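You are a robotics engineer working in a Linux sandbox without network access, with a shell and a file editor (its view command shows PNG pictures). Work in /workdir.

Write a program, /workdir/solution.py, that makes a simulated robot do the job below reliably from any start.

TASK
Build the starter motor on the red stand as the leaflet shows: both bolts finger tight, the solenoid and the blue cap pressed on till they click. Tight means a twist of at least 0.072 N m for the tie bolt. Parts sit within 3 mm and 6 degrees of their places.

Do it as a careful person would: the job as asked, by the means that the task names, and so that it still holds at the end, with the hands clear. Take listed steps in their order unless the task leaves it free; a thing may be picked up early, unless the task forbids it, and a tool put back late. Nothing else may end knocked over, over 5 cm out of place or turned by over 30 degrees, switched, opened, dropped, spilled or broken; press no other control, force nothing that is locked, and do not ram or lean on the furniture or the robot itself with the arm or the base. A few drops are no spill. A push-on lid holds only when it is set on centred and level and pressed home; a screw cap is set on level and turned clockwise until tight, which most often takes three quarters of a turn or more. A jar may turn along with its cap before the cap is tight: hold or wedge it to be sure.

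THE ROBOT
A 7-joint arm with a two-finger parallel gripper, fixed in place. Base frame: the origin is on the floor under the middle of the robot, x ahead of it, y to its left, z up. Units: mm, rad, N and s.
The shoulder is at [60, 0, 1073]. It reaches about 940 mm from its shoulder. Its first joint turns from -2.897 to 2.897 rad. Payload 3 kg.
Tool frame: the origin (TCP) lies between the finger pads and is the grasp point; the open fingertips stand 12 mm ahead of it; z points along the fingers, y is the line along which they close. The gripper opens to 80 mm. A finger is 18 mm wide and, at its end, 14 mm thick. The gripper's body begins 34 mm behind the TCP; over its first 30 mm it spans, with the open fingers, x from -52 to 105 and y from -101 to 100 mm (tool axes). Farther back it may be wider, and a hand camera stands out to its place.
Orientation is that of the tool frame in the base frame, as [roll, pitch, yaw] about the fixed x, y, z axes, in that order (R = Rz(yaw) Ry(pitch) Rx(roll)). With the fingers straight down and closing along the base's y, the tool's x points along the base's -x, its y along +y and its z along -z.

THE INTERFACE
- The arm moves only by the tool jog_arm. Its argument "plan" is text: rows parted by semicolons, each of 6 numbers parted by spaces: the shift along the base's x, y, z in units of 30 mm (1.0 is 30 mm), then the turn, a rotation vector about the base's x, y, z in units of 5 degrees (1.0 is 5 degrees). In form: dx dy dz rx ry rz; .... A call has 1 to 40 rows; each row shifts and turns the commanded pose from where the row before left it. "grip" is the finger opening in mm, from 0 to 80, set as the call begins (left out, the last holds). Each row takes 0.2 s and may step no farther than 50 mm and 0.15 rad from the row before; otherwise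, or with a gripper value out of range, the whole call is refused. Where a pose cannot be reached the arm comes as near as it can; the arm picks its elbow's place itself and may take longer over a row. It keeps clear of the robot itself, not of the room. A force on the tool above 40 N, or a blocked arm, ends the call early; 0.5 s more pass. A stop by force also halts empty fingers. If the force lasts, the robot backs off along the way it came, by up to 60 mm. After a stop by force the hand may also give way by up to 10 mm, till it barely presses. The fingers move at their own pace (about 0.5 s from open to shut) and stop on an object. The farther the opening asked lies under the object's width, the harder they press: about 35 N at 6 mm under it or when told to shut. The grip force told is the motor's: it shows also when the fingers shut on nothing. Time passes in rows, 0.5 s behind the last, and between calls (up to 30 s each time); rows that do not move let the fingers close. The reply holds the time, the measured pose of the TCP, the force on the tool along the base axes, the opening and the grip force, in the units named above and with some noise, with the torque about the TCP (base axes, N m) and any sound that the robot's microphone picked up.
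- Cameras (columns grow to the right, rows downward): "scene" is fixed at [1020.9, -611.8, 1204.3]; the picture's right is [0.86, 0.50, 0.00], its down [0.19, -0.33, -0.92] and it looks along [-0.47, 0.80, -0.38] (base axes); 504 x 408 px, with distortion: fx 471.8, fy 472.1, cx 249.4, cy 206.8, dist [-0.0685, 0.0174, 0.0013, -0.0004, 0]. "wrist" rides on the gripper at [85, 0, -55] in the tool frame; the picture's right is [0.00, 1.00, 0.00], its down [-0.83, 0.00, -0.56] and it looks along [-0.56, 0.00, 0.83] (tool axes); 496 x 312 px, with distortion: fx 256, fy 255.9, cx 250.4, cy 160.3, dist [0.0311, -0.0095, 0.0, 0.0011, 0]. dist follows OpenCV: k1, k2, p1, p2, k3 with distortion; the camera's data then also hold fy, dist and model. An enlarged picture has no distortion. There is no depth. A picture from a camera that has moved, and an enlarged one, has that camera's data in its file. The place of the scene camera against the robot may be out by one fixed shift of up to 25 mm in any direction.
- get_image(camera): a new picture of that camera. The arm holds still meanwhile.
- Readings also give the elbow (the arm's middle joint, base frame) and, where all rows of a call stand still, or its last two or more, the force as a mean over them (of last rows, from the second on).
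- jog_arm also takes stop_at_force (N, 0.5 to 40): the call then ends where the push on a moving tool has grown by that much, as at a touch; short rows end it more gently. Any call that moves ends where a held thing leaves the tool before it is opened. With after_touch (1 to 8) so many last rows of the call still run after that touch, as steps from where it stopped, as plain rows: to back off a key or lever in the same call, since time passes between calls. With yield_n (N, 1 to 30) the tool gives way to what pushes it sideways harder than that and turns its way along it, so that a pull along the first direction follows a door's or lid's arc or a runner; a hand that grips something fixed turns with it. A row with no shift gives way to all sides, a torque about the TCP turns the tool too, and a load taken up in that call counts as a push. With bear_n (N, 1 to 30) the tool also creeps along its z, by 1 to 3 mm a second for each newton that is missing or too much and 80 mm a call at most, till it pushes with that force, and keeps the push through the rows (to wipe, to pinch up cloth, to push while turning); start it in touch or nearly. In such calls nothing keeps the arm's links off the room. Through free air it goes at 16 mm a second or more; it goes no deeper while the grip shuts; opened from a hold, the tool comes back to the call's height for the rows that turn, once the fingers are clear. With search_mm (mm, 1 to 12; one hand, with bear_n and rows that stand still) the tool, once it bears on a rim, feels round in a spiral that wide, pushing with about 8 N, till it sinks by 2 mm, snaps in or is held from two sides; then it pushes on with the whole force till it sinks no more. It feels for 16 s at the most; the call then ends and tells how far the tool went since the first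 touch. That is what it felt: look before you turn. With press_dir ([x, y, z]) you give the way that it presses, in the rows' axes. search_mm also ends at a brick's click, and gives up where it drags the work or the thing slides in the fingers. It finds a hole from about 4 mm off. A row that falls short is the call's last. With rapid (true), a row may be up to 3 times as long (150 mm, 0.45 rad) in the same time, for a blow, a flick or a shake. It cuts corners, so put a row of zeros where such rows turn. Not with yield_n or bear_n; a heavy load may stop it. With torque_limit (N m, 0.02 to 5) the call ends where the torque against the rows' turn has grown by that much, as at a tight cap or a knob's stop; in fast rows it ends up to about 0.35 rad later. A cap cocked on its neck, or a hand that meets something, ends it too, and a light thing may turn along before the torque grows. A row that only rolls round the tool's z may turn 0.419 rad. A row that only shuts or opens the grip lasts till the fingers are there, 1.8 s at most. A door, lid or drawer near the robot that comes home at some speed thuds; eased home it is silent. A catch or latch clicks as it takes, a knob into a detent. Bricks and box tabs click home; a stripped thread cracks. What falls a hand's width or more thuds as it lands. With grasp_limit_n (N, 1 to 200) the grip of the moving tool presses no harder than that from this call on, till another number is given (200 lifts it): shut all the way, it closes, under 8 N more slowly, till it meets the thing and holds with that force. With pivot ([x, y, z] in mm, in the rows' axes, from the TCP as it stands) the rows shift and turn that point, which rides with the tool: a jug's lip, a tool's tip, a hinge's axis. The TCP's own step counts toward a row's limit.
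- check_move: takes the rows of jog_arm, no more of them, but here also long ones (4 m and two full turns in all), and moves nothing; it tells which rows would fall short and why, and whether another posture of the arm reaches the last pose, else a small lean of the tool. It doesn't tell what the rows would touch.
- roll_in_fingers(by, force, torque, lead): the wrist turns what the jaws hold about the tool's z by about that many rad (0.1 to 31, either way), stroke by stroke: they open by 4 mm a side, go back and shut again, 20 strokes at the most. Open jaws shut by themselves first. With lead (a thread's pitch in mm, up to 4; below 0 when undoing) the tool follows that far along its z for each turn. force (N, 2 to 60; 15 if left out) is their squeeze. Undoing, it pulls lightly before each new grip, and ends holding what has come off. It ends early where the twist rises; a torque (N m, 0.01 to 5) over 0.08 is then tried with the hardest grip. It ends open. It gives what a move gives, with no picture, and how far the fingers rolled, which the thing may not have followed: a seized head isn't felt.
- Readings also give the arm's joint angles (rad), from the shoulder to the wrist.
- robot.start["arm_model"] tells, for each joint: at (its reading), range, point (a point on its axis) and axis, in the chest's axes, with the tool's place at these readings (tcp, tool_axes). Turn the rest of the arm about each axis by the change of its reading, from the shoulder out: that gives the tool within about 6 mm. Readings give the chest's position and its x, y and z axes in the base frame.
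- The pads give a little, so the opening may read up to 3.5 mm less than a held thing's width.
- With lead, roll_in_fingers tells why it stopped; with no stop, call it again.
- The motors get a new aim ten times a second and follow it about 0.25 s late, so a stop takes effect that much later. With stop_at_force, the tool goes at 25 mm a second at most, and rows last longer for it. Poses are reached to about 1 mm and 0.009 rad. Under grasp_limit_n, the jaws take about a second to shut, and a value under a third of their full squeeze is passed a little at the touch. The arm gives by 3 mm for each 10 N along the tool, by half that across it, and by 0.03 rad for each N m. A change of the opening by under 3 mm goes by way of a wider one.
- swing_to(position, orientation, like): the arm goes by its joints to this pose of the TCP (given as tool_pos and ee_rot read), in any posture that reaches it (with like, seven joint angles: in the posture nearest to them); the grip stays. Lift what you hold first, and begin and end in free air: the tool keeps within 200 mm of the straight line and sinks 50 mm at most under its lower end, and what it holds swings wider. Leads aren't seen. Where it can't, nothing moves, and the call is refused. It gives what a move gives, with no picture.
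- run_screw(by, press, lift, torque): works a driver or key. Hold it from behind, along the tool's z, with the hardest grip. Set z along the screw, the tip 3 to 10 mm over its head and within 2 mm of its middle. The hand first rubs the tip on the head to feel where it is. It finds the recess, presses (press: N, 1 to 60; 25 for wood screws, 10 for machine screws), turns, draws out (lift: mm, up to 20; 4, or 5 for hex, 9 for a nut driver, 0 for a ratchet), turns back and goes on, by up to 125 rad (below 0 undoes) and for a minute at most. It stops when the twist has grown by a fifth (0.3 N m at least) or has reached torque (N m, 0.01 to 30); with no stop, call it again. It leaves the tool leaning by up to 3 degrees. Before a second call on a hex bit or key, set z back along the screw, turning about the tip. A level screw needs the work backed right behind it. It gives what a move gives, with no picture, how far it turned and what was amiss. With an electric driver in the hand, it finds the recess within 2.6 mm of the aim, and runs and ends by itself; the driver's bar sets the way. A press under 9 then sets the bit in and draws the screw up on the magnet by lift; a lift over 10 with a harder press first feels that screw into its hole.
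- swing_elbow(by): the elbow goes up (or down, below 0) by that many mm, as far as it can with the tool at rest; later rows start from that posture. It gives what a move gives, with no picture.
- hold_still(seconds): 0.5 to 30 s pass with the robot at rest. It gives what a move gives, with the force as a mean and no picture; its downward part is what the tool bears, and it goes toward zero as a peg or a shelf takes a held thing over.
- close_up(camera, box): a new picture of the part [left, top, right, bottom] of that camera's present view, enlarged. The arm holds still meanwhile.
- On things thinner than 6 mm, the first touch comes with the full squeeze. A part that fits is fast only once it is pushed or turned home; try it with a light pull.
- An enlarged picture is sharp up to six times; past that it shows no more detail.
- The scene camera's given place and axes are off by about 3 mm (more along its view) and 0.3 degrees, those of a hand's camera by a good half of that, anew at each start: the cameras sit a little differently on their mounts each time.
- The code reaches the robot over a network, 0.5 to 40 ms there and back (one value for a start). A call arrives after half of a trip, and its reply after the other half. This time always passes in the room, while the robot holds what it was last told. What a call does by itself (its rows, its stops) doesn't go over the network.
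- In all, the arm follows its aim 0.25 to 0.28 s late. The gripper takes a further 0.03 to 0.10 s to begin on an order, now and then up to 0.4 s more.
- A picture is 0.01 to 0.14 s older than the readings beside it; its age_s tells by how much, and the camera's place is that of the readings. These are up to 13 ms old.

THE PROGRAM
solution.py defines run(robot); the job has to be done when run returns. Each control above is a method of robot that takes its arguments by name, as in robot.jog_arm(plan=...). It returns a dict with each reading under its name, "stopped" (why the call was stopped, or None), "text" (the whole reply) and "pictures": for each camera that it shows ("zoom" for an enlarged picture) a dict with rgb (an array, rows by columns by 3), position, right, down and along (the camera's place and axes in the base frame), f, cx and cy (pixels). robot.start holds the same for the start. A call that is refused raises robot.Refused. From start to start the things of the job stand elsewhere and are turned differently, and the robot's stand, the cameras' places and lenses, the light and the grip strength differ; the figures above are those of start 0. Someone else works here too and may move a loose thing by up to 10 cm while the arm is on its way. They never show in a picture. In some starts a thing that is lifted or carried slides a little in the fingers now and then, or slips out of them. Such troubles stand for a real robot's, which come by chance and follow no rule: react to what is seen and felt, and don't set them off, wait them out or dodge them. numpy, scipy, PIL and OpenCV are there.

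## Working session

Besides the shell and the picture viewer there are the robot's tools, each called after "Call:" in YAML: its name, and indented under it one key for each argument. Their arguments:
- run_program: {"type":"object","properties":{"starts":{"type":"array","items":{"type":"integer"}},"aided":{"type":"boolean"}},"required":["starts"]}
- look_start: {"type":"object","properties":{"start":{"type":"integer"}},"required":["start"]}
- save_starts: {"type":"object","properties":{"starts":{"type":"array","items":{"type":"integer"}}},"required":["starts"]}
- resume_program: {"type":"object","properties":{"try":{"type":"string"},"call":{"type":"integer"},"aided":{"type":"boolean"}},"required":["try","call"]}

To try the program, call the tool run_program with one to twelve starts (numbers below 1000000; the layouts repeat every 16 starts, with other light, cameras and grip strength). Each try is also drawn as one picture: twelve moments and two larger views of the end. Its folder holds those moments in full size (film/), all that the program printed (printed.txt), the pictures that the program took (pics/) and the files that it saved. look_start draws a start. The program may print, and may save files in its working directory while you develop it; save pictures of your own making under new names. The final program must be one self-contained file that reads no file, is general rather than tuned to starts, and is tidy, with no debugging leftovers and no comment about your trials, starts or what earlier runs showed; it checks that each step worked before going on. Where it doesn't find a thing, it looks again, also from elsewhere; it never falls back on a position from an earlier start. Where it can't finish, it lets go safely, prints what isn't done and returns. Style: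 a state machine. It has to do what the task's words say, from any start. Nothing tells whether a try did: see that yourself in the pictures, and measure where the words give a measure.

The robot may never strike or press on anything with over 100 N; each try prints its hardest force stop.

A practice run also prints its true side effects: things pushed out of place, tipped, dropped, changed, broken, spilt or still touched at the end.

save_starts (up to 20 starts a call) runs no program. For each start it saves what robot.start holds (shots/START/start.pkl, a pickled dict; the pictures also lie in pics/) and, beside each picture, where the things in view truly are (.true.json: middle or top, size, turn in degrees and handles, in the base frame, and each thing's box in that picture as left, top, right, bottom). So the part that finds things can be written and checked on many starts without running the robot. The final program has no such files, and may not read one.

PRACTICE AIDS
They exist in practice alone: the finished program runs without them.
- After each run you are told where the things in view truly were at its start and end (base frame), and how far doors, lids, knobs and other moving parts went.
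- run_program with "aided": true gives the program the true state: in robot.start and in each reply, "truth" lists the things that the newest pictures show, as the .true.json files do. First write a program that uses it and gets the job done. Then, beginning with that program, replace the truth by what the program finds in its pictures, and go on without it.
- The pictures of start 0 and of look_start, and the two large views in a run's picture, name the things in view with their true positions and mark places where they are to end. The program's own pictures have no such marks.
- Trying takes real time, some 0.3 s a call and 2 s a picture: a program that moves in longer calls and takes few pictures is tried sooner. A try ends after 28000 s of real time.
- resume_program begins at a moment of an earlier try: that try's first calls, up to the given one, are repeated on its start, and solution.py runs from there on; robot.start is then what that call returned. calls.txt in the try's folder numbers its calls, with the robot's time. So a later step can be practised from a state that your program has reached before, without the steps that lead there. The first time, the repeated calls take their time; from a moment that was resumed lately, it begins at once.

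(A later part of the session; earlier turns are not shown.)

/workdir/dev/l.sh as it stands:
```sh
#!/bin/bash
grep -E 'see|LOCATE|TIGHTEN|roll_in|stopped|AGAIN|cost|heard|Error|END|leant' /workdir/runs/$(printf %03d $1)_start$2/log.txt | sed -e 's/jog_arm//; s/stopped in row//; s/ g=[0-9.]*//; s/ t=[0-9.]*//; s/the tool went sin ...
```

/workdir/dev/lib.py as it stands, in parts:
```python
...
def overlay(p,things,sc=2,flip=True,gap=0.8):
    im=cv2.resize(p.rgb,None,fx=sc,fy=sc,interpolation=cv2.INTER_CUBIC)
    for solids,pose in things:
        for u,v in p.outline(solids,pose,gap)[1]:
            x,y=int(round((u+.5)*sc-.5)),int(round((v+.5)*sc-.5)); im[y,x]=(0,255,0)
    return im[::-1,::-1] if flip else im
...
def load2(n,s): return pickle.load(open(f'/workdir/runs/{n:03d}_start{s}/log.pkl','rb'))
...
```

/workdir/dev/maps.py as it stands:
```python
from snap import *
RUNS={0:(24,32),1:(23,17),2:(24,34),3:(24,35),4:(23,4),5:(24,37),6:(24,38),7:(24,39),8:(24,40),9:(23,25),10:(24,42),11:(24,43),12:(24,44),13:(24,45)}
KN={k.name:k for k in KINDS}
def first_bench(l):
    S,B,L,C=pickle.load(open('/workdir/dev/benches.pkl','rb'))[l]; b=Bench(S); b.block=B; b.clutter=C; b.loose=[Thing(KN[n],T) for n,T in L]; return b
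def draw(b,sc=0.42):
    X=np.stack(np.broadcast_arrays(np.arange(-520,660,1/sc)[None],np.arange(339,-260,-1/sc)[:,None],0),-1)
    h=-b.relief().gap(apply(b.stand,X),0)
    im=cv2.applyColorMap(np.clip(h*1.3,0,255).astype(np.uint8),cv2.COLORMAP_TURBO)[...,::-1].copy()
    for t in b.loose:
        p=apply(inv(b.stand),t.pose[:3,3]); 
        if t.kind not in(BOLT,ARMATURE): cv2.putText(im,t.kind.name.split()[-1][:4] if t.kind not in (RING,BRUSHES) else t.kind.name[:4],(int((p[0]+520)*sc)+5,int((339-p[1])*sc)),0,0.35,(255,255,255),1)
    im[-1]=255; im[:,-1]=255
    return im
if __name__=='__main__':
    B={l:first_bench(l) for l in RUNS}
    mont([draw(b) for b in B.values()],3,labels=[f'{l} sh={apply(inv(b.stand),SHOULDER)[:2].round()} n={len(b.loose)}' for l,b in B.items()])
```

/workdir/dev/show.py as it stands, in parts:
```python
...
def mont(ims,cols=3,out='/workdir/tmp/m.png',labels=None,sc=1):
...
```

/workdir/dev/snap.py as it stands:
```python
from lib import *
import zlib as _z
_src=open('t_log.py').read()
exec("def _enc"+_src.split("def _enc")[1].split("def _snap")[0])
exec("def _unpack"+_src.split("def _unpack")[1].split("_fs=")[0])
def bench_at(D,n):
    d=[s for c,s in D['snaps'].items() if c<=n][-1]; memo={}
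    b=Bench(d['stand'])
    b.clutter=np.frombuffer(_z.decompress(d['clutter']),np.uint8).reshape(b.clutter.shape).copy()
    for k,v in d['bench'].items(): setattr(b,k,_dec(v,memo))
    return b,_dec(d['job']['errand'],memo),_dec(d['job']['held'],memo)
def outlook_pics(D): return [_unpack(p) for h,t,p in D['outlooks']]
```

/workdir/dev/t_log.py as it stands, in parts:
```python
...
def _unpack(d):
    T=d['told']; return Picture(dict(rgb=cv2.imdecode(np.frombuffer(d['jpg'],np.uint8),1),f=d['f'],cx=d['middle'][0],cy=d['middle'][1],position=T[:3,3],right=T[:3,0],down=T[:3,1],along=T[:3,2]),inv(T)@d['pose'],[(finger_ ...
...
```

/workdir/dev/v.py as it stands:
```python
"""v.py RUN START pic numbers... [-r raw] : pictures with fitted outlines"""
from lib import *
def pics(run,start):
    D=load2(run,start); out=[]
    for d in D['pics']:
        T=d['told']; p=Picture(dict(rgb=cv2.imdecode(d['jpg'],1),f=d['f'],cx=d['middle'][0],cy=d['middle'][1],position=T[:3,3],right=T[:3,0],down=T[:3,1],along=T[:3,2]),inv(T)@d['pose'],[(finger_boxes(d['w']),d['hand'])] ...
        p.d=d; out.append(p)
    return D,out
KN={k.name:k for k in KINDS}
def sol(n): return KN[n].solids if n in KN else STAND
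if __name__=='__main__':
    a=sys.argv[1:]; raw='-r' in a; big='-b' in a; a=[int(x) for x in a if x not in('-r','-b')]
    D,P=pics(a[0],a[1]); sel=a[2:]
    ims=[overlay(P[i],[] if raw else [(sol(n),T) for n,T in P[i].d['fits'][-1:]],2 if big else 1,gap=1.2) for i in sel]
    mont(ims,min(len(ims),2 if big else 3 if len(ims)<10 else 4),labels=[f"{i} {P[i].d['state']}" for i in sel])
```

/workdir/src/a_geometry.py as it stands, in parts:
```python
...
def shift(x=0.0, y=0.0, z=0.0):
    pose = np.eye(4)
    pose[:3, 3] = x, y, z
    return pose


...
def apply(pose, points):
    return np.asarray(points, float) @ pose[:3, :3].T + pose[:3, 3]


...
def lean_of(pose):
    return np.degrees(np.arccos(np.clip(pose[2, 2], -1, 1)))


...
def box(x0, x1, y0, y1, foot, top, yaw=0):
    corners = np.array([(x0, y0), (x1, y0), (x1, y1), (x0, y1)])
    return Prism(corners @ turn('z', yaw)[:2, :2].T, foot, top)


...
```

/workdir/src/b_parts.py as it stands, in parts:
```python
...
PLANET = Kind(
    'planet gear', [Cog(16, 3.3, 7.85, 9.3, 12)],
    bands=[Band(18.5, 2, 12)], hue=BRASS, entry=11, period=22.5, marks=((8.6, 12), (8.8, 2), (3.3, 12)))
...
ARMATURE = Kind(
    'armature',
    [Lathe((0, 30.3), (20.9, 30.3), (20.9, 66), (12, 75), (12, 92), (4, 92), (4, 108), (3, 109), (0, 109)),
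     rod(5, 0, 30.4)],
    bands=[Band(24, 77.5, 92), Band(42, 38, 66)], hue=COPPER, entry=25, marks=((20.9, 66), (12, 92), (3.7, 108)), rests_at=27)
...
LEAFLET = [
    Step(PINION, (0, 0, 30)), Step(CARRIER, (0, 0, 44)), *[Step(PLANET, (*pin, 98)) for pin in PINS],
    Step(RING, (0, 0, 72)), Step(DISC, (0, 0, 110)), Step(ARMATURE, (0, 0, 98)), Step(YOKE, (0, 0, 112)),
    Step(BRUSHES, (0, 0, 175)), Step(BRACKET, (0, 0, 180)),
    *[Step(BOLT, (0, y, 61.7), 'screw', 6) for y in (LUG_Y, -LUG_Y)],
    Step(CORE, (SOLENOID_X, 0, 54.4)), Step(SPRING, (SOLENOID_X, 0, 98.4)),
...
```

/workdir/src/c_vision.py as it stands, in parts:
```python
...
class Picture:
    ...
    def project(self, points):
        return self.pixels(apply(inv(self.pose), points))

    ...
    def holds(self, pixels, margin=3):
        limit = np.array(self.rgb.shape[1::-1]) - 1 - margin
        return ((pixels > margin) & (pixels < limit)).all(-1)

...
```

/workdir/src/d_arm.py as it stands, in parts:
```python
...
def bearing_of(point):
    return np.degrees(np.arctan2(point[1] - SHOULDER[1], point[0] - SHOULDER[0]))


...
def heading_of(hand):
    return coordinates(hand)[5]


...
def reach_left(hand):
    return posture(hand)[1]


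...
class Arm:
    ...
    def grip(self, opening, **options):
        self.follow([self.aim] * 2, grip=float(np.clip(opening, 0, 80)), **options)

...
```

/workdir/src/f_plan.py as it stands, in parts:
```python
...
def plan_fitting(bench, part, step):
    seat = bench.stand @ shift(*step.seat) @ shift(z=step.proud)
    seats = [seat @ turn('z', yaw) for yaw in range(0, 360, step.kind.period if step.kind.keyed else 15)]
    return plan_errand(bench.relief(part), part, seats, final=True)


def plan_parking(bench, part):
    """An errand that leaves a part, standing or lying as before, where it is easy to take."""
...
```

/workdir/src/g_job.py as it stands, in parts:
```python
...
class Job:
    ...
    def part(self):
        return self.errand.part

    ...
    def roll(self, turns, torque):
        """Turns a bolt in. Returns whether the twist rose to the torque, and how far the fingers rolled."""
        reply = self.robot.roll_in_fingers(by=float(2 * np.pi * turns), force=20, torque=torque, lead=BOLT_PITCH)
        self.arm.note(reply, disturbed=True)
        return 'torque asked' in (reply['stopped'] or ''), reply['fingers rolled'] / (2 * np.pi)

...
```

View /workdir/tmp/m.png

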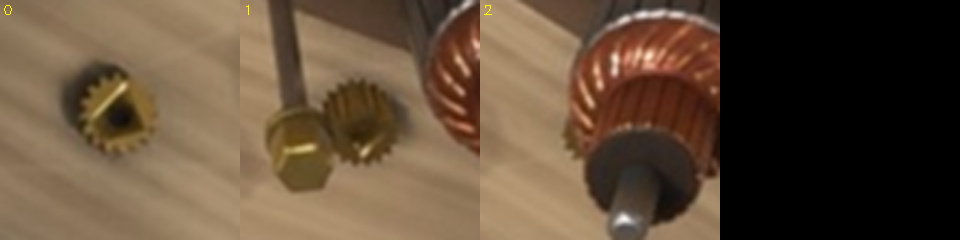

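```bash
cd /workdir/dev; cat > q.py <<'E'
from maps import *
D=load2(26,14); b,e,h=bench_at(D,291)
g=next(t for t in b.loose if t.kind is PLANET); st=LEAFLET[4]
def show(n,e):
    if not e.part: print(n,'none'); return
    H=e.part.pose@e.grip@e.skew
    print(n,round(e.cost,1),'heading-bearing',round(heading_of(H)-bearing_of(H[:3,3])),'lean',round(180-lean_of(H)),six(e.skew),e.opening,'z',H[2,3]-b.height,'room',reach_left(H))
show('asis',plan_fitting(b,g,st))
A=next(t for t in b.loose if t.kind is ARMATURE); T=A.pose
A.pose=b.block@shift(0,-66,27); show('spare',plan_fitting(b,g,st)); show('spare park',plan_parking(b,g))
A.pose=shift(-300,0,0)@T; show('noarm',plan_fitting(b,g,st)); A.pose=T
c=b.clutter.copy(); b.clutter=0*c; show('noclutter',plan_fitting(b,g,st))
for d in (5,10,20):
    b.clutter=np.roll(c,d,0); b.clutter[:d]=0; show(f'clutter+{d}',plan_fitting(b,g,st))
print([(x,int(np.argmax(c[:,x+560]>0))-260) for x in range(-450,-200,20)])
P=outlook_pics(D); tb=apply(b.stand,(-300,235,60))
V=[p for p in P if p.holds(p.project(tb),-30)]
ims=[overlay(p,[([box(-450,-225,235,400,0,175)],b.stand)],1,flip=False) for p in V]; mont(ims,3)
E
python3 q.py
```

```text
asis none
spare 34.0 heading-bearing -3 lean 5 [0. 0. 0. 0. 0. 0.] 32.5 z 17.738738061840536 room 4.307831156472616
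spare park 32.2 heading-bearing -3 lean 5 [0. 0. 0. 0. 0. 0.] 32.5 z 17.738738061840536 room 4.307831156472616
noarm 32.1 heading-bearing -32 lean 0 [  0. -24.   0.   0.   0.   0.] 80 z 13.999999994789846 room 0.09901094632573404
noclutter 45.7 heading-bearing 178 lean 5 [ 0. 24.  0.  0.  0.  0.] 80 z 17.738738056161992 room 5.330258110908289
clutter+5 53.1 heading-bearing 187 lean 8 [0. 0. 0. 6. 0. 0.] 32.5 z 20.73873806182985 room 1.7900498076753593
clutter+10 48.8 heading-bearing 145 lean 10 [  0. -24.   0.   0.   0.   0.] 80 z 18.380526640443804 room 0.6397820524887265
clutter+20 46.3 heading-bearing 183 lean 5 [ 0. 24.  0.  0.  0.  0.] 80 z 17.73873805623225 room 3.2415262716934876
[(-450, 235), (-430, 236), (-410, 237), (-390, 238), (-370, 238), (-350, 244), (-330, 244), (-310, 244), (-290, 244), (-270, 238), (-250, 238), (-230, 247), (-210, 369)]
```

View /workdir/tmp/m.png

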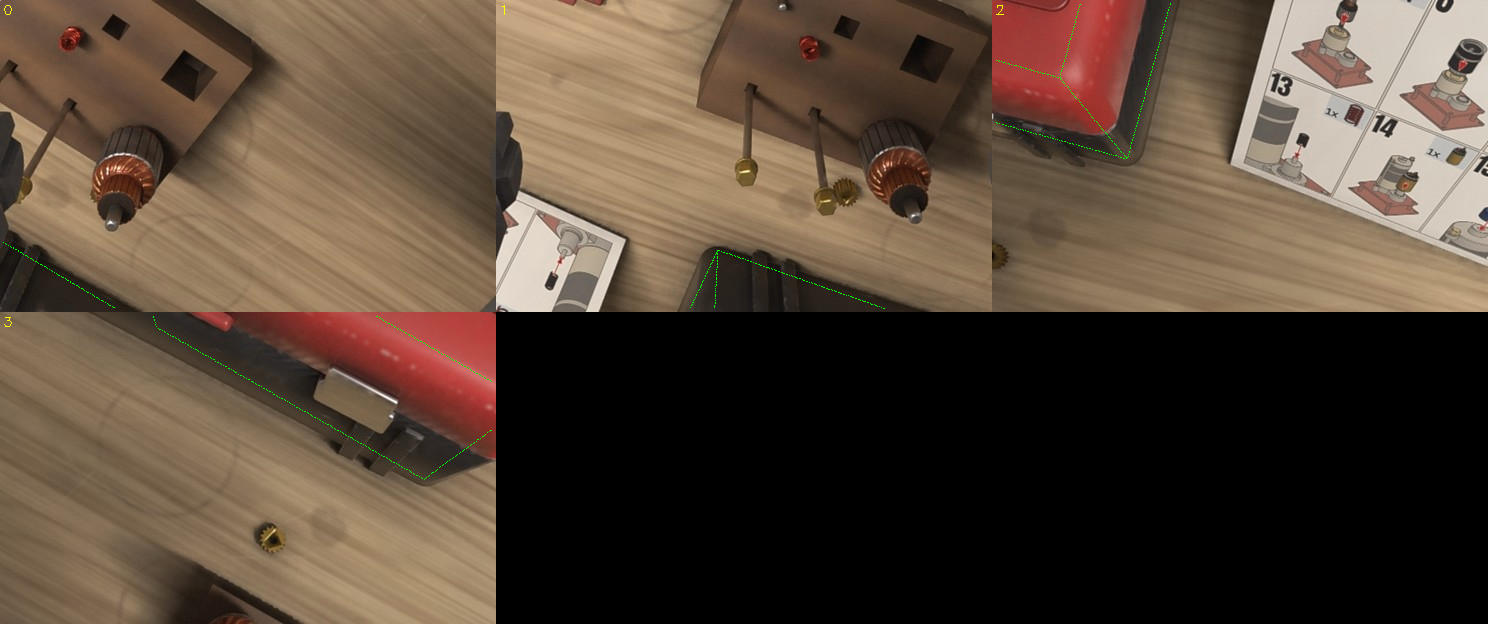

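View /workdir/runs/026_start14/film.png

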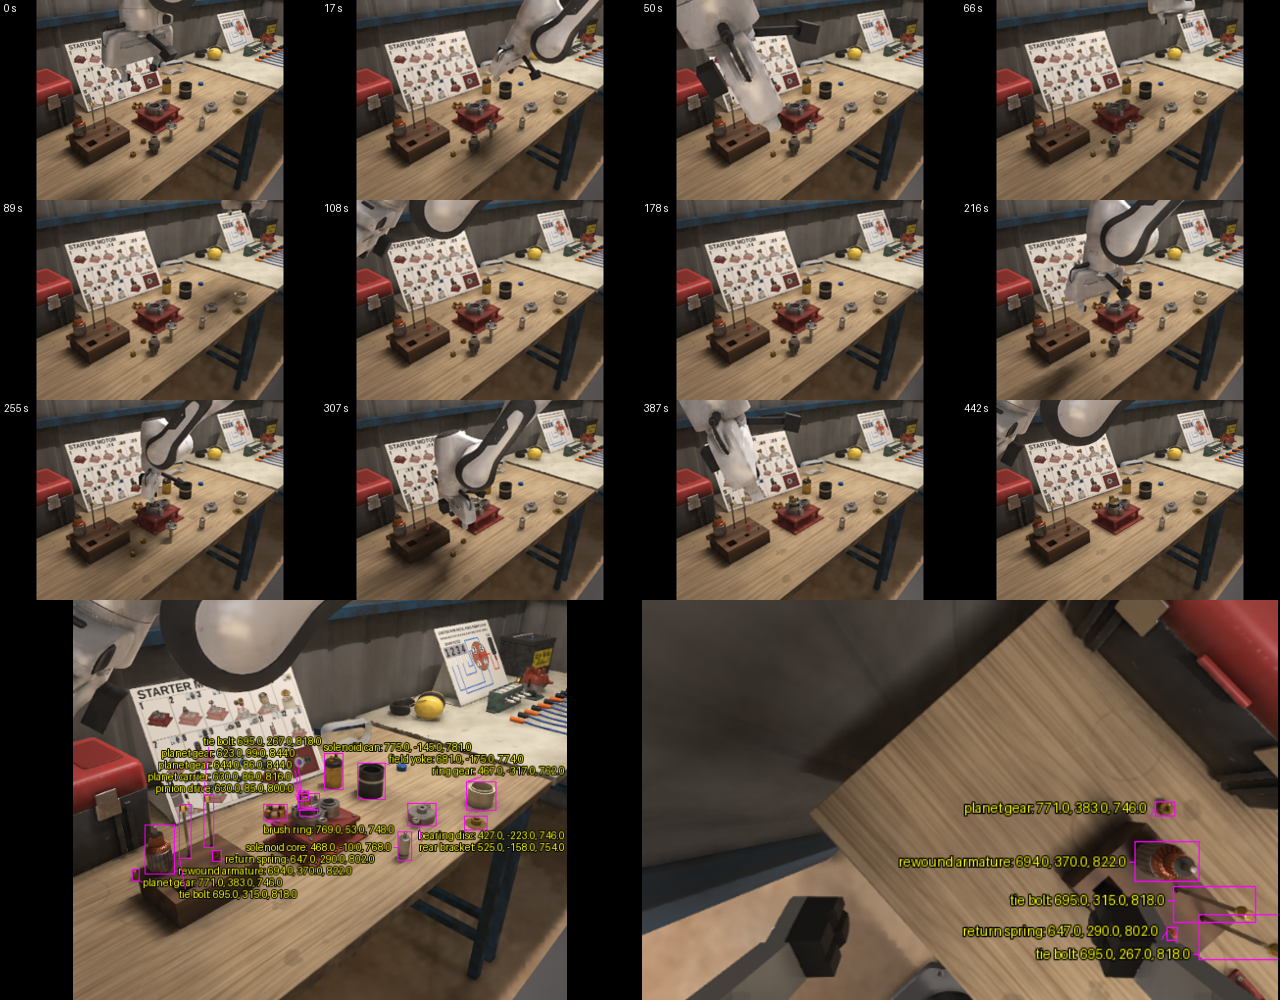

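```bash
cd /workdir/dev; cat > q.py <<'E'
from maps import *
from v import pics
D,Q=pics(26,15); b,e,h=bench_at(D,600)
P=[_unpack(s[1]) for s in D['scans'] if s[0]>500]
tb=apply(b.block,(40,-30,52))
V=[p for p in P if p.holds(p.project(tb),20)]
ims=[p.rgb for p in V][:3]
A=[p for p in Q if p.d['fits'][-1][0]=='armature']
ims+=[overlay(p,[(ARMATURE.solids,p.d['fits'][-1][1])],1,gap=2) for p in A[:3]]
mont(ims,3)
D=load2(26,14); b,e,h=bench_at(D,291)
g=next(t for t in b.loose if t.kind is PLANET); st=LEAFLET[4]
A=next(t for t in b.loose if t.kind is ARMATURE)
A.pose=b.block@shift(60,-66,27); print(plan_fitting(b,g,st).cost)
E
python3 q.py
```

```text
Traceback (most recent call last):
  File "/workdir/dev/q.py", line 4, in <module>
    P=[_unpack(s[1]) for s in D['scans'] if s[0]>500]
       ^^^^^^^
NameError: name '_unpack' is not defined
```

View /workdir/tmp/m.png

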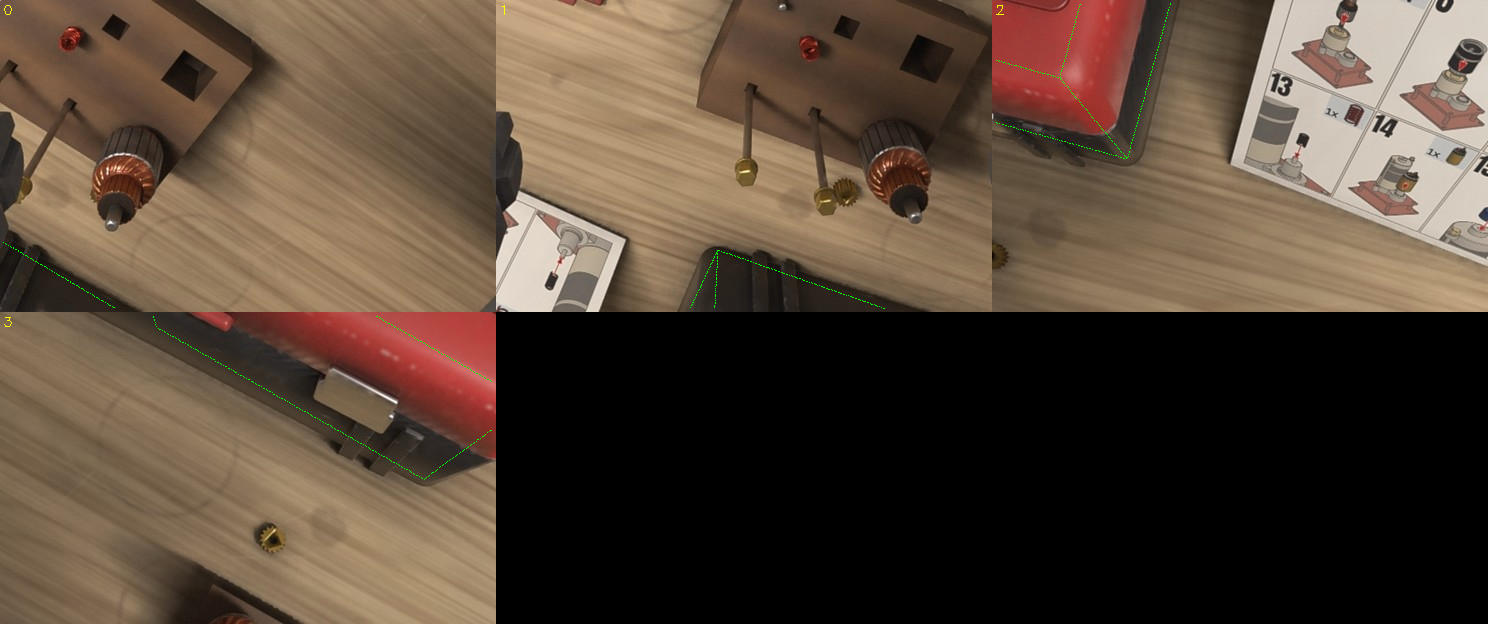

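```bash
cd /workdir/dev; echo "unpack=_unpack" >> snap.py; sed -i 's/_unpack/unpack/' q.py; python3 q.py
```

```text
32.05405346354625
```

View /workdir/tmp/m.png

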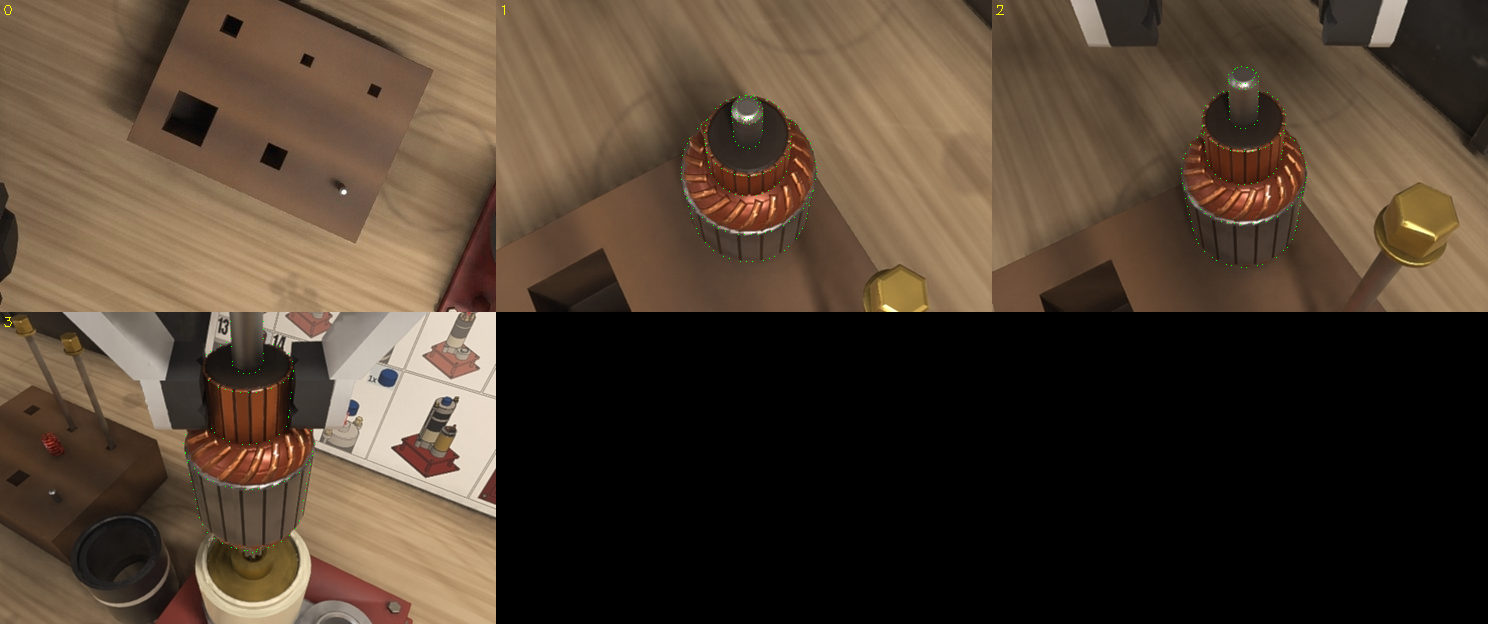

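```bash
cd /workdir; dev/l.sh 26 15 190 | awk '/LOCATE solenoid core/,0'; grep -A1 -E 'SCAN' runs/026_start15/log.txt | grep strays; echo; dev/l.sh 26 15 190 | awk '/LOCATE planet carrier/,/LOCATE ring/'
```

```text
LOCATE solenoid core call=533 cpu=163 real=1355
  see [105] 0.75 stand[363.04 117.82 0.00 0.00 -0.00 0.00] 
  solenoid core cost 12.4 tilt 40 lean 40 open 36.0 skew 0,0 
  see [106] 0.47 stand[362.98 117.84 -0.04 0.00 -0.00 0.00] 
  see [107] 0.62 stand[56.41 -1.39 87.97 -0.25 -0.07 89.97] grip[-0.13 0.87 -0.42 0.15 -0.02 -0.13]
    #547  24 F8 p=[679.8, -23.6, 834.4] F=[-1.2, 0.5, 0.6] w=21.5  24: TOUCH
  see [108, 109] 0.70 stand[56.55 0.28 54.29 -0.06 -0.02 90.00] 
  AGAIN the part was tried too often
LOCATE return spring call=553 cpu=167 real=1391
  see [110] 0.47 stand[-217.12 35.13 52.00 -0.00 0.00 0.00] 
  return spring cost 13.5 tilt 40 lean 40 open 26.0 skew 0,0 
  see [111] 0.17 stand[-217.14 35.02 51.97 -0.00 0.00 0.00] 
  see [112] 0.25 stand[55.41 -1.20 115.92 0.02 0.09 75.06] grip[1.06 1.34 1.79 0.02 -0.02 -0.01]
  see [112] 0.37 stand[65.33 -2.47 126.05 -14.72 0.08 75.07] grip[-2.39 0.03 -8.16 0.02 14.71 -0.02]
  see [112] 0.41 stand[64.61 -2.24 125.79 -18.02 0.09 75.07] grip[-3.66 -0.01 -6.38 0.01 18.02 -0.02]
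  see [112] 0.37 stand[64.95 -2.27 125.31 -9.63 0.11 75.07] grip[-0.80 -0.08 -8.89 -0.00 9.62 -0.01]
  see [112] 0.32 stand[66.69 -2.68 128.58 -26.09 0.09 75.08] grip[-5.64 -0.11 -7.03 0.01 26.08 -0.03]
    #569  19 F8 p=[680.2, -19.3, 860.8] F=[-0.5, 0.1, 0.8] w=10.3  13: TOUCH
  AGAIN the part would not go in
  see [113] 0.37 stand[52.93 -0.07 115.20 -0.16 0.11 74.97] grip[-4.79 1.42 -7.10 -0.00 18.02 0.00]
  see [113] 0.52 stand[43.82 3.83 118.35 14.17 0.09 74.97] grip[-8.53 0.03 -4.80 0.01 3.70 -0.02]
  see [113] 0.46 stand[48.32 2.75 116.42 9.54 0.04 74.96] grip[-5.90 -0.08 -6.40 0.05 8.33 -0.04]
  see [113] 0.41 stand[47.25 2.79 118.24 6.09 0.11 74.98] grip[-9.00 0.14 -5.46 -0.01 11.77 -0.01]
  see [113] 0.33 stand[52.19 1.73 114.57 1.89 0.03 74.97] grip[-4.36 -0.09 -6.44 0.05 15.98 -0.06]
    #576  19 F8 p=[678.3, -26.8, 862.7] F=[0.9, 3.0, 1.9] w=10.2  8: TOUCH
    #577  4 SEARCH p=[681.0, -19.6, 853.7] F=[1.6, -0.3, 0.2] w=10.2 went: [2.9, 7.2, -9.2] |  4: SANK; RESET
  see [114, 115] 0.07 stand[57.12 1.00 98.54 -0.01 -0.03 75.00] 
  AGAIN the part was lost
  see [116, 117] 0.27 stand[29.27 36.57 55.68 -0.53 89.19 -50.06] 
  see [116, 117] 0.25 stand[42.69 21.02 56.46 179.62 88.61 -50.86] 
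  see [116, 117] 0.30 stand[41.12 21.20 55.93 177.33 89.71 -40.55] 
  see [116, 117] 0.06 stand[38.40 15.26 56.51 -175.26 88.62 -62.45] 
  see [116, 117] 0.31 stand[23.48 35.23 56.85 179.93 88.14 141.05] 
  see [116, 117] 0.01 stand[30.97 34.88 56.90 -178.13 89.89 117.74] 
  see [116, 117] 0.13 stand[35.44 17.37 56.29 -0.80 89.83 102.51] 
  see [116, 117] 0.20 stand[36.86 33.16 56.52 174.18 89.21 35.72] 
  see [118, 119] 0.05 stand[-24.85 -36.45 55.90 177.59 89.45 -104.95] 
  see [118, 119] 0.07 stand[-20.51 -16.54 55.67 0.42 88.58 -102.42] 
  see [118, 119] 0.08 stand[-24.45 -36.33 56.28 -178.61 89.54 -89.05] 
  see [118, 119] 0.07 stand[-26.10 -16.01 56.10 -2.04 88.94 -91.31] 
  see [118, 119] 0.03 stand[-15.83 -18.18 56.01 -3.70 89.40 -118.29] 
  see [118, 119] 0.02 stand[-23.21 -37.27 57.02 179.40 88.42 -116.45] 
  see [118, 119] 0.06 stand[-32.88 -36.37 56.23 -0.93 88.65 102.81] 
  see [118, 119] 0.06 stand[-37.68 -16.42 56.58 179.76 89.20 103.61] 
  see [120, 121] 0.03 stand[53.19 51.18 56.07 4.68 89.68 -124.61] 
  see [120, 121] 0.03 stand[56.24 49.24 57.34 -56.26 89.90 163.45] 
  see [120, 121] 0.04 stand[38.87 36.99 56.52 -176.95 89.71 -138.05] 
  see [120, 121] 0.04 stand[40.36 35.42 56.20 135.12 89.93 -171.59] 
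  see [120, 121] 0.06 stand[41.99 55.12 55.73 -1.12 88.35 -111.47] 
  see [120, 121] 0.04 stand[37.59 35.85 55.17 0.77 88.40 66.44] 
  see [120, 121] 0.09 stand[25.66 20.29 56.64 14.98 89.99 -152.19] 
  see [120, 121] 0.04 stand[6.60 14.09 56.64 -175.78 89.65 -162.07] 
  see [122, 123] 0.17 stand[27.61 24.37 57.57 1.54 86.57 51.84] 
  see [122, 123] 0.20 stand[27.12 25.39 57.50 0.80 85.44 38.46] 
  see [122, 123] 0.15 stand[39.92 41.25 57.54 177.70 85.78 50.76] 
  see [122, 123] 0.21 stand[42.95 37.40 58.77 -178.85 87.99 38.52] 
  see [122, 123] 0.30 stand[42.52 20.07 55.89 0.24 88.20 140.37] 
  see [122, 123] 0.14 stand[31.73 37.64 56.05 178.55 88.36 63.79] 
  see [122, 123] 0.06 stand[26.61 34.41 70.92 -179.56 0.40 -90.01] 
  see [122, 123] 0.10 stand[25.30 17.51 56.38 179.02 88.64 -117.72] 
  see [124, 125] 0.10 stand[240.40 14.87 6.35 -179.26 87.19 90.73] 
  see [124, 125] 0.10 stand[239.83 -5.60 5.32 0.95 87.24 90.60] 
  see [124, 125] 0.05 stand[236.58 -6.00 5.45 -0.86 87.40 101.67] 
  see [124, 125] 0.05 stand[232.05 14.09 6.47 179.33 86.98 101.78] 
  see [124, 125] 0.03 stand[231.17 -5.38 5.76 -6.74 89.84 70.40] 
  see [124, 125] 0.03 stand[235.80 14.71 5.92 -179.88 89.61 77.24] 
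  see [124, 125] 0.02 stand[248.35 -7.56 5.72 -2.24 89.59 113.14] 
  see [124, 125] 0.02 stand[239.04 11.02 6.00 -178.90 89.76 116.52] 
  see [126, 127] 0.02 stand[-26.81 -15.20 57.29 -7.11 89.95 -97.64] 
  see [126, 127] 0.18 stand[-45.23 -35.25 56.50 178.56 89.89 -91.76] 
  see [126, 127] 0.06 stand[-19.10 -17.14 55.45 1.87 89.53 -102.08] 
  see [126, 127] 0.04 stand[-22.48 -37.49 56.17 -177.18 89.32 -101.73] 
  see [126, 127] 0.03 stand[-14.91 -18.53 56.42 0.17 89.00 -114.66] 
  see [126, 127] 0.02 stand[-23.36 -36.70 56.40 176.87 89.38 -117.17] 
  see [126, 127] 0.07 stand[-33.07 -36.10 55.90 -1.00 89.63 101.86] 
  see [126, 127] 0.12 stand[-45.53 -15.22 55.47 142.09 89.94 62.98] 
  see [128, 129] 0.01 stand[-86.42 80.38 5.87 0.03 89.62 -77.30] 
  see [130, 131] 0.01 stand[7.11 -113.57 5.75 -0.35 89.56 76.62] 
  see [130, 131] 0.01 stand[20.51 -98.29 5.93 -29.52 89.96 -119.82] 
  see [130, 131] 0.01 stand[1.25 -111.85 5.51 168.50 89.87 -88.66] 
  see [130, 131] 0.02 stand[-6.15 -93.48 5.60 179.98 89.91 103.20] 
  see [130, 131] 0.01 stand[8.68 -93.71 6.12 -178.02 89.52 78.65] 
  see [130, 131] 0.02 stand[8.52 -113.05 5.72 -179.27 89.72 -89.35] 
  see [130, 131] 0.02 stand[-10.69 -94.02 5.65 0.72 89.66 -63.52] 
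  see [132, 133] 0.01 stand[-12.61 -98.92 5.90 5.39 89.92 -84.93] 
  see [132, 133] 0.01 stand[-14.65 -125.01 5.90 -1.80 89.79 88.42] 
  see [132, 133] 0.01 stand[-19.99 -99.32 5.63 -1.26 89.73 -78.51] 
  see [132, 133] 0.01 stand[-15.38 -119.15 5.81 -14.95 89.96 87.44] 
  see [132, 133] 0.01 stand[-24.16 -136.32 5.89 -178.82 89.20 -114.90] 
  see [134, 135] 0.04 stand[54.35 49.91 56.09 3.47 89.37 -137.72] 
  see [134, 135] 0.04 stand[38.36 37.01 56.06 -43.54 89.95 -4.11] 
  see [134, 135] 0.04 stand[51.89 51.92 56.04 178.07 88.63 50.56] 
  see [134, 135] 0.04 stand[39.68 35.60 55.90 -3.08 89.51 48.83] 
  see [134, 135] 0.05 stand[46.13 55.70 56.16 5.50 89.13 -104.72] 
  see [134, 135] 0.08 stand[30.47 21.70 56.26 170.18 89.77 4.38] 
  see [134, 135] 0.08 stand[38.66 35.71 55.89 -1.20 88.82 68.57] 
  see [134, 135] 0.24 stand[23.90 35.76 56.45 179.81 87.63 142.24] 
  see [136, 137] 0.03 stand[223.04 15.21 6.08 175.39 89.25 73.01] 
  see [136, 137] 0.09 stand[221.66 15.33 6.26 -179.25 87.54 90.23] 
  see [138, 139] 0.04 stand[32.83 -103.35 6.18 178.06 87.78 86.81] 
  see [138, 139] 0.04 stand[25.84 -114.74 5.35 0.79 88.04 90.78] 
  see [138, 139] 0.03 stand[19.07 -96.69 5.90 -173.38 89.44 108.21] 
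  see [138, 139] 0.03 stand[23.70 -116.56 5.76 6.43 89.62 108.73] 
  see [138, 139] 0.03 stand[33.00 -94.30 5.84 -178.64 89.88 78.61] 
  see [138, 139] 0.03 stand[19.24 -114.47 5.53 2.67 88.45 79.46] 
  see [138, 139] 0.00 stand[43.15 -136.08 5.81 0.97 89.91 116.64] 
  see [138, 139] 0.01 stand[31.01 -125.94 5.81 164.68 89.98 100.52] 
  see [140, 141] 0.03 stand[134.53 -305.58 5.83 172.71 89.81 -71.95] 
  see [142, 143] 0.52 stand[-45.13 -47.94 6.88 179.62 84.24 0.01] 
  see [142, 143] 0.51 stand[-65.48 -47.99 4.28 -0.08 84.09 -0.07] 
  see [142, 143] 0.30 stand[-44.71 -16.59 6.73 177.95 86.02 -9.84] 
  see [142, 143] 0.44 stand[-65.31 -48.65 5.64 7.87 87.21 11.64] 
  see [142, 143] 0.22 stand[-64.06 -45.24 6.46 -0.53 88.63 -11.35] 
  see [142, 143] 0.08 stand[-61.20 -30.89 6.45 0.94 89.45 25.83] 
  see [142, 143] 0.07 stand[-41.99 -23.80 6.62 -179.73 89.02 26.30] 
  see [142, 143] 0.12 stand[-40.32 -28.64 5.55 -3.92 89.75 -172.55] 
END left=3 call=680 cpu=195 real=1666
  strays [(np.float64(0.38), [176, 177, 9], 90), (np.float64(0.34), [176, 179, 9], 90), (np.float64(0.19), [178, 179, 9], 90), (np.float64(0.19), [176, 171, 9], 90)]
  strays [(np.float64(0.31), [-149, 164, 9], 90), (np.float64(0.31), [-149, 164, 9], 90), (np.float64(0.28), [-147, 163, 9], 90), (np.float64(0.27), [-146, 163, 9], 90)]
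  strays [(np.float64(0.12), [13, -130, 9], 90), (np.float64(0.12), [13, -130, 9], 90)]
  strays [(np.float64(0.19), [-147, 161, 9], 90), (np.float64(0.18), [-147, 163, 9], 90), (np.float64(0.17), [-147, 163, 9], 90), (np.float64(0.17), [-144, 166, 6], 180)]
  strays [(np.float64(0.32), [33, 31, 57], 90), (np.float64(0.31), [33, 31, 57], 90), (np.float64(0.26), [33, 31, 57], 90), (np.float64(0.26), [31, 29, 57], 90)]
  strays [(np.float64(0.23), [-26, -29, 57], 90), (np.float64(0.22), [-26, -27, 57], 90), (np.float64(0.2), [-28, -29, 57], 90), (np.float64(0.2), [-26, -29, 57], 90)]
  strays [(np.float64(0.21), [43, 41, 57], 90), (np.float64(0.21), [44, 39, 57], 90), (np.float64(0.2), [43, 39, 57], 90), (np.float64(0.19), [43, 39, 57], 90)]
  strays [(np.float64(0.28), [30, 35, 57], 90), (np.float64(0.28), [32, 34, 57], 90), (np.float64(0.27), [30, 37, 57], 90), (np.float64(0.26), [33, 34, 57], 90)]
  strays [(np.float64(0.16), [236, 3, 6], 90), (np.float64(0.16), [236, 3, 6], 90), (np.float64(0.15), [238, 3, 6], 90), (np.float64(0.15), [236, 3, 6], 90)]
  strays [(np.float64(0.19), [-31, -28, 57], 90), (np.float64(0.18), [-43, -28, 57], 90), (np.float64(0.17), [-24, -28, 57], 90), (np.float64(0.17), [-24, -30, 57], 90)]
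  strays [(np.float64(0.11), [-89, 67, 6], 90)]
  strays [(np.float64(0.18), [6, -104, 6], 90), (np.float64(0.18), [17, -112, 6], 90), (np.float64(0.17), [0, -104, 6], 90), (np.float64(0.17), [0, -104, 6], 90)]
  strays [(np.float64(0.19), [-13, -110, 6], 90), (np.float64(0.17), [-13, -111, 6], 90), (np.float64(0.16), [-16, -111, 6], 90), (np.float64(0.15), [-16, -111, 6], 90)]
  strays [(np.float64(0.21), [44, 40, 57], 90), (np.float64(0.2), [42, 40, 57], 90), (np.float64(0.2), [42, 41, 57], 90), (np.float64(0.19), [42, 40, 57], 90)]
  strays [(np.float64(0.11), [220, 5, 6], 90), (np.float64(0.1), [218, 5, 6], 90)]
  strays [(np.float64(0.21), [30, -113, 6], 90), (np.float64(0.21), [30, -104, 6], 90), (np.float64(0.18), [25, -104, 6], 90), (np.float64(0.17), [25, -104, 6], 90)]
  strays [(np.float64(0.1), [131, -295, 6], 90)]
  strays [(np.float64(0.22), [-54, -46, 6], 90), (np.float64(0.21), [-54, -46, 6], 90), (np.float64(0.2), [-51, -19, 6], 90), (np.float64(0.2), [-56, -43, 6], 90)]

LOCATE planet carrier call=101 cpu=54 real=161
  see [12] 0.69 stand[3.02 -121.68 -0.00 0.00 -0.00 78.37] 
  planet carrier cost 2.8 tilt 0 lean 0 open 56.0 skew 0,0 
  see [13] 0.71 stand[2.80 -121.55 -0.02 -0.00 -0.00 78.35] 
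  see [14] 0.66 stand[-0.01 -0.42 99.69 0.10 0.17 119.88] grip[0.64 0.45 -0.24 -0.01 0.17 -0.18]
    #113  32 F8 p=[680.4, 35.3, 836.4] F=[0.6, -0.5, 0.5] w=41.4  32: TOUCH
  see [15, 16] 0.69 stand[-0.30 -0.05 43.77 -0.09 0.31 119.78] 
  AGAIN the part was tried too often
LOCATE planet gear call=119 cpu=60 real=194
  see [17] 0.55 stand[-129.87 -112.54 -0.00 -0.00 -0.00 21.24] 
  planet gear cost 6.2 tilt 0 lean 0 open 32.5 skew 0,0 
  see [18] 0.57 stand[-129.97 -112.58 0.07 -0.00 -0.00 21.17] 
  see [19] 0.60 stand[-1.41 14.62 117.14 -0.37 -0.12 29.98] grip[-0.50 0.22 0.41 0.00 0.16 -0.17]
    #135  20 F8 p=[693.6, 35.6, 851.6] F=[0.5, 0.0, 1.3] w=16.5  20: TOUCH
  see [20, 21] 0.61 stand[-1.27 14.97 97.58 -0.02 0.00 30.36] 
  AGAIN the part does not sit right
LOCATE planet gear call=141 cpu=63 real=229
  see [22] 0.71 stand[-1.09 14.97 97.58 -0.02 0.00 30.61] 
  see [22] 0.69 stand[-1.15 14.97 97.58 0.13 0.21 30.69] 
  planet gear cost 7.2 tilt 0 lean 0 open 32.5 skew 0,0 
  see [23] 0.58 stand[-1.06 14.96 97.80 -0.15 0.14 30.57] 
  see [24] 0.64 stand[-0.73 14.16 116.89 0.08 -0.04 59.73] grip[0.47 0.62 0.16 -0.00 -0.09 0.08]
    #154  20 F8 p=[694.4, 36.4, 853.8] F=[-1.4, -0.4, 0.7] w=16.8  20: TOUCH
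  see [25, 26] 0.71 stand[0.92 13.98 97.61 -0.02 0.08 60.29] 
  AGAIN the part was tried too often
LOCATE planet gear call=161 cpu=67 real=258
  see [27] 0.66 stand[-60.74 117.33 0.00 0.00 0.00 1.91] 
  planet gear cost 11.7 tilt 10 lean 10 open 24.5 skew 0,0 
  see [28] -0.02 stand[-60.74 117.33 0.01 0.00 0.00 1.85] 
  AGAIN the part was not where it had been seen
LOCATE planet gear call=166 cpu=68 real=265
  see [29] 0.01 stand[-60.40 122.00 0.00 0.00 0.00 19.81] 
  AGAIN the part was lost
  see [30, 31] 0.02 stand[187.45 172.49 9.15 89.47 71.28 -105.09] 
  see [30, 31] 0.02 stand[174.33 175.62 9.24 85.91 86.22 71.84] 
  see [30, 31] 0.01 stand[186.74 175.39 9.58 89.62 75.29 -90.87] 
  see [30, 31] 0.03 stand[171.72 168.00 9.43 90.21 73.12 89.64] 
  see [30, 31] 0.02 stand[173.71 170.12 9.37 84.76 88.14 159.58] 
  see [30, 31] 0.02 stand[181.25 175.90 9.47 73.92 86.05 -31.46] 
  see [30, 31] 0.01 stand[174.56 150.48 9.02 88.96 73.11 178.36] 
  see [30, 31] 0.02 stand[174.02 173.48 8.87 90.27 71.16 59.53] 
  see [32, 33] 0.03 stand[-144.25 166.09 9.53 -5.17 89.15 -125.84] 
  see [32, 33] 0.04 stand[-150.18 155.58 9.62 -142.68 88.28 -82.01] 
  see [32, 33] -0.02 stand[-147.81 156.38 9.89 86.40 81.53 161.99] 
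  see [32, 33] -0.00 stand[-143.36 170.19 9.03 145.97 88.20 40.58] 
  see [32, 33] 0.03 stand[-149.49 163.05 9.14 92.23 76.91 -42.81] 
  see [32, 33] 0.02 stand[-158.05 154.43 9.66 86.78 77.82 132.66] 
  see [32, 33] 0.08 stand[-144.43 165.40 9.28 96.50 78.74 -144.75] 
  see [32, 33] 0.02 stand[-144.45 164.11 9.46 87.27 81.24 -2.98] 
  see [34, 35] 0.02 stand[8.50 -120.76 9.39 95.62 76.86 5.22] 
  see [34, 35] 0.02 stand[10.37 -135.10 9.35 88.65 78.72 178.23] 
  see [36, 37] 0.05 stand[-140.39 169.43 8.57 84.47 66.26 -35.33] 
  see [36, 37] 0.10 stand[-146.44 158.46 9.58 157.80 86.69 -127.39] 
  see [36, 37] 0.08 stand[-146.29 158.80 9.25 -165.96 87.14 -105.42] 
  see [36, 37] 0.58 stand[-144.52 166.47 11.83 179.66 0.13 -103.45] 
  see [36, 37] 0.59 stand[-144.55 166.50 -0.15 0.13 -0.18 99.05] 
  see [36, 37] 0.11 stand[-143.28 169.93 9.21 36.07 86.07 -69.10] 
  see [36, 37] 0.06 stand[-153.76 161.51 9.50 43.05 87.01 56.41] 
  see [36, 37] 0.10 stand[-146.50 157.43 9.49 64.48 88.08 151.96] 
  AGAIN the part was tried too often
LOCATE planet gear call=199 cpu=87 real=332
  see [38] 0.71 stand[-21.46 109.61 0.00 -0.00 -0.00 37.80] 
  planet gear cost 14.8 tilt 15 lean 15 open 32.5 skew 0,0 
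  see [39] 0.55 stand[-21.35 109.54 -0.13 -0.00 -0.00 37.41] 
  see [40] 0.58 stand[-13.26 -7.36 116.77 -0.21 -0.05 -32.68] grip[-0.44 -0.23 -0.36 3.13 0.39 -11.78]
    #214  20 F8 p=[673.3, 47.6, 855.5] F=[-1.3, 0.2, 0.9] w=16.2  20: TOUCH
  see [41, 42] 0.65 stand[-12.28 -7.06 97.59 -0.03 -0.03 -44.65] 
  AGAIN the part was tried too often
LOCATE planet gear call=221 cpu=91 real=372
  see [43] 0.66 stand[-144.69 166.86 -0.15 0.13 -0.18 98.90] 
  see [43] 0.66 stand[-144.66 166.85 -0.15 -0.03 -0.12 98.80] 
  planet gear cost 28.2 tilt 5 lean 5 open 32.5 skew 0,0 
  see [44] 0.73 stand[-144.69 166.86 -0.21 -0.03 -0.27 98.80] 
  see [45] 0.65 stand[12.22 -7.02 116.74 -0.27 -0.02 155.68] grip[0.22 0.77 0.44 -0.57 0.02 -5.89]
    #236  20 F8 p=[671.7, 23.0, 855.3] F=[-0.4, 0.5, 0.9] w=16.4  20: TOUCH
  see [46, 47] 0.64 stand[11.80 -8.10 97.93 -0.07 -0.01 150.36] 
  AGAIN the part was tried too often
LOCATE ring gear call=242 cpu=95 real=411
```

```bash
cd /workdir/dev; python3 v.py 26 15 110 111 112 113 114 115 116 117 142
```

```text
(no output)
```

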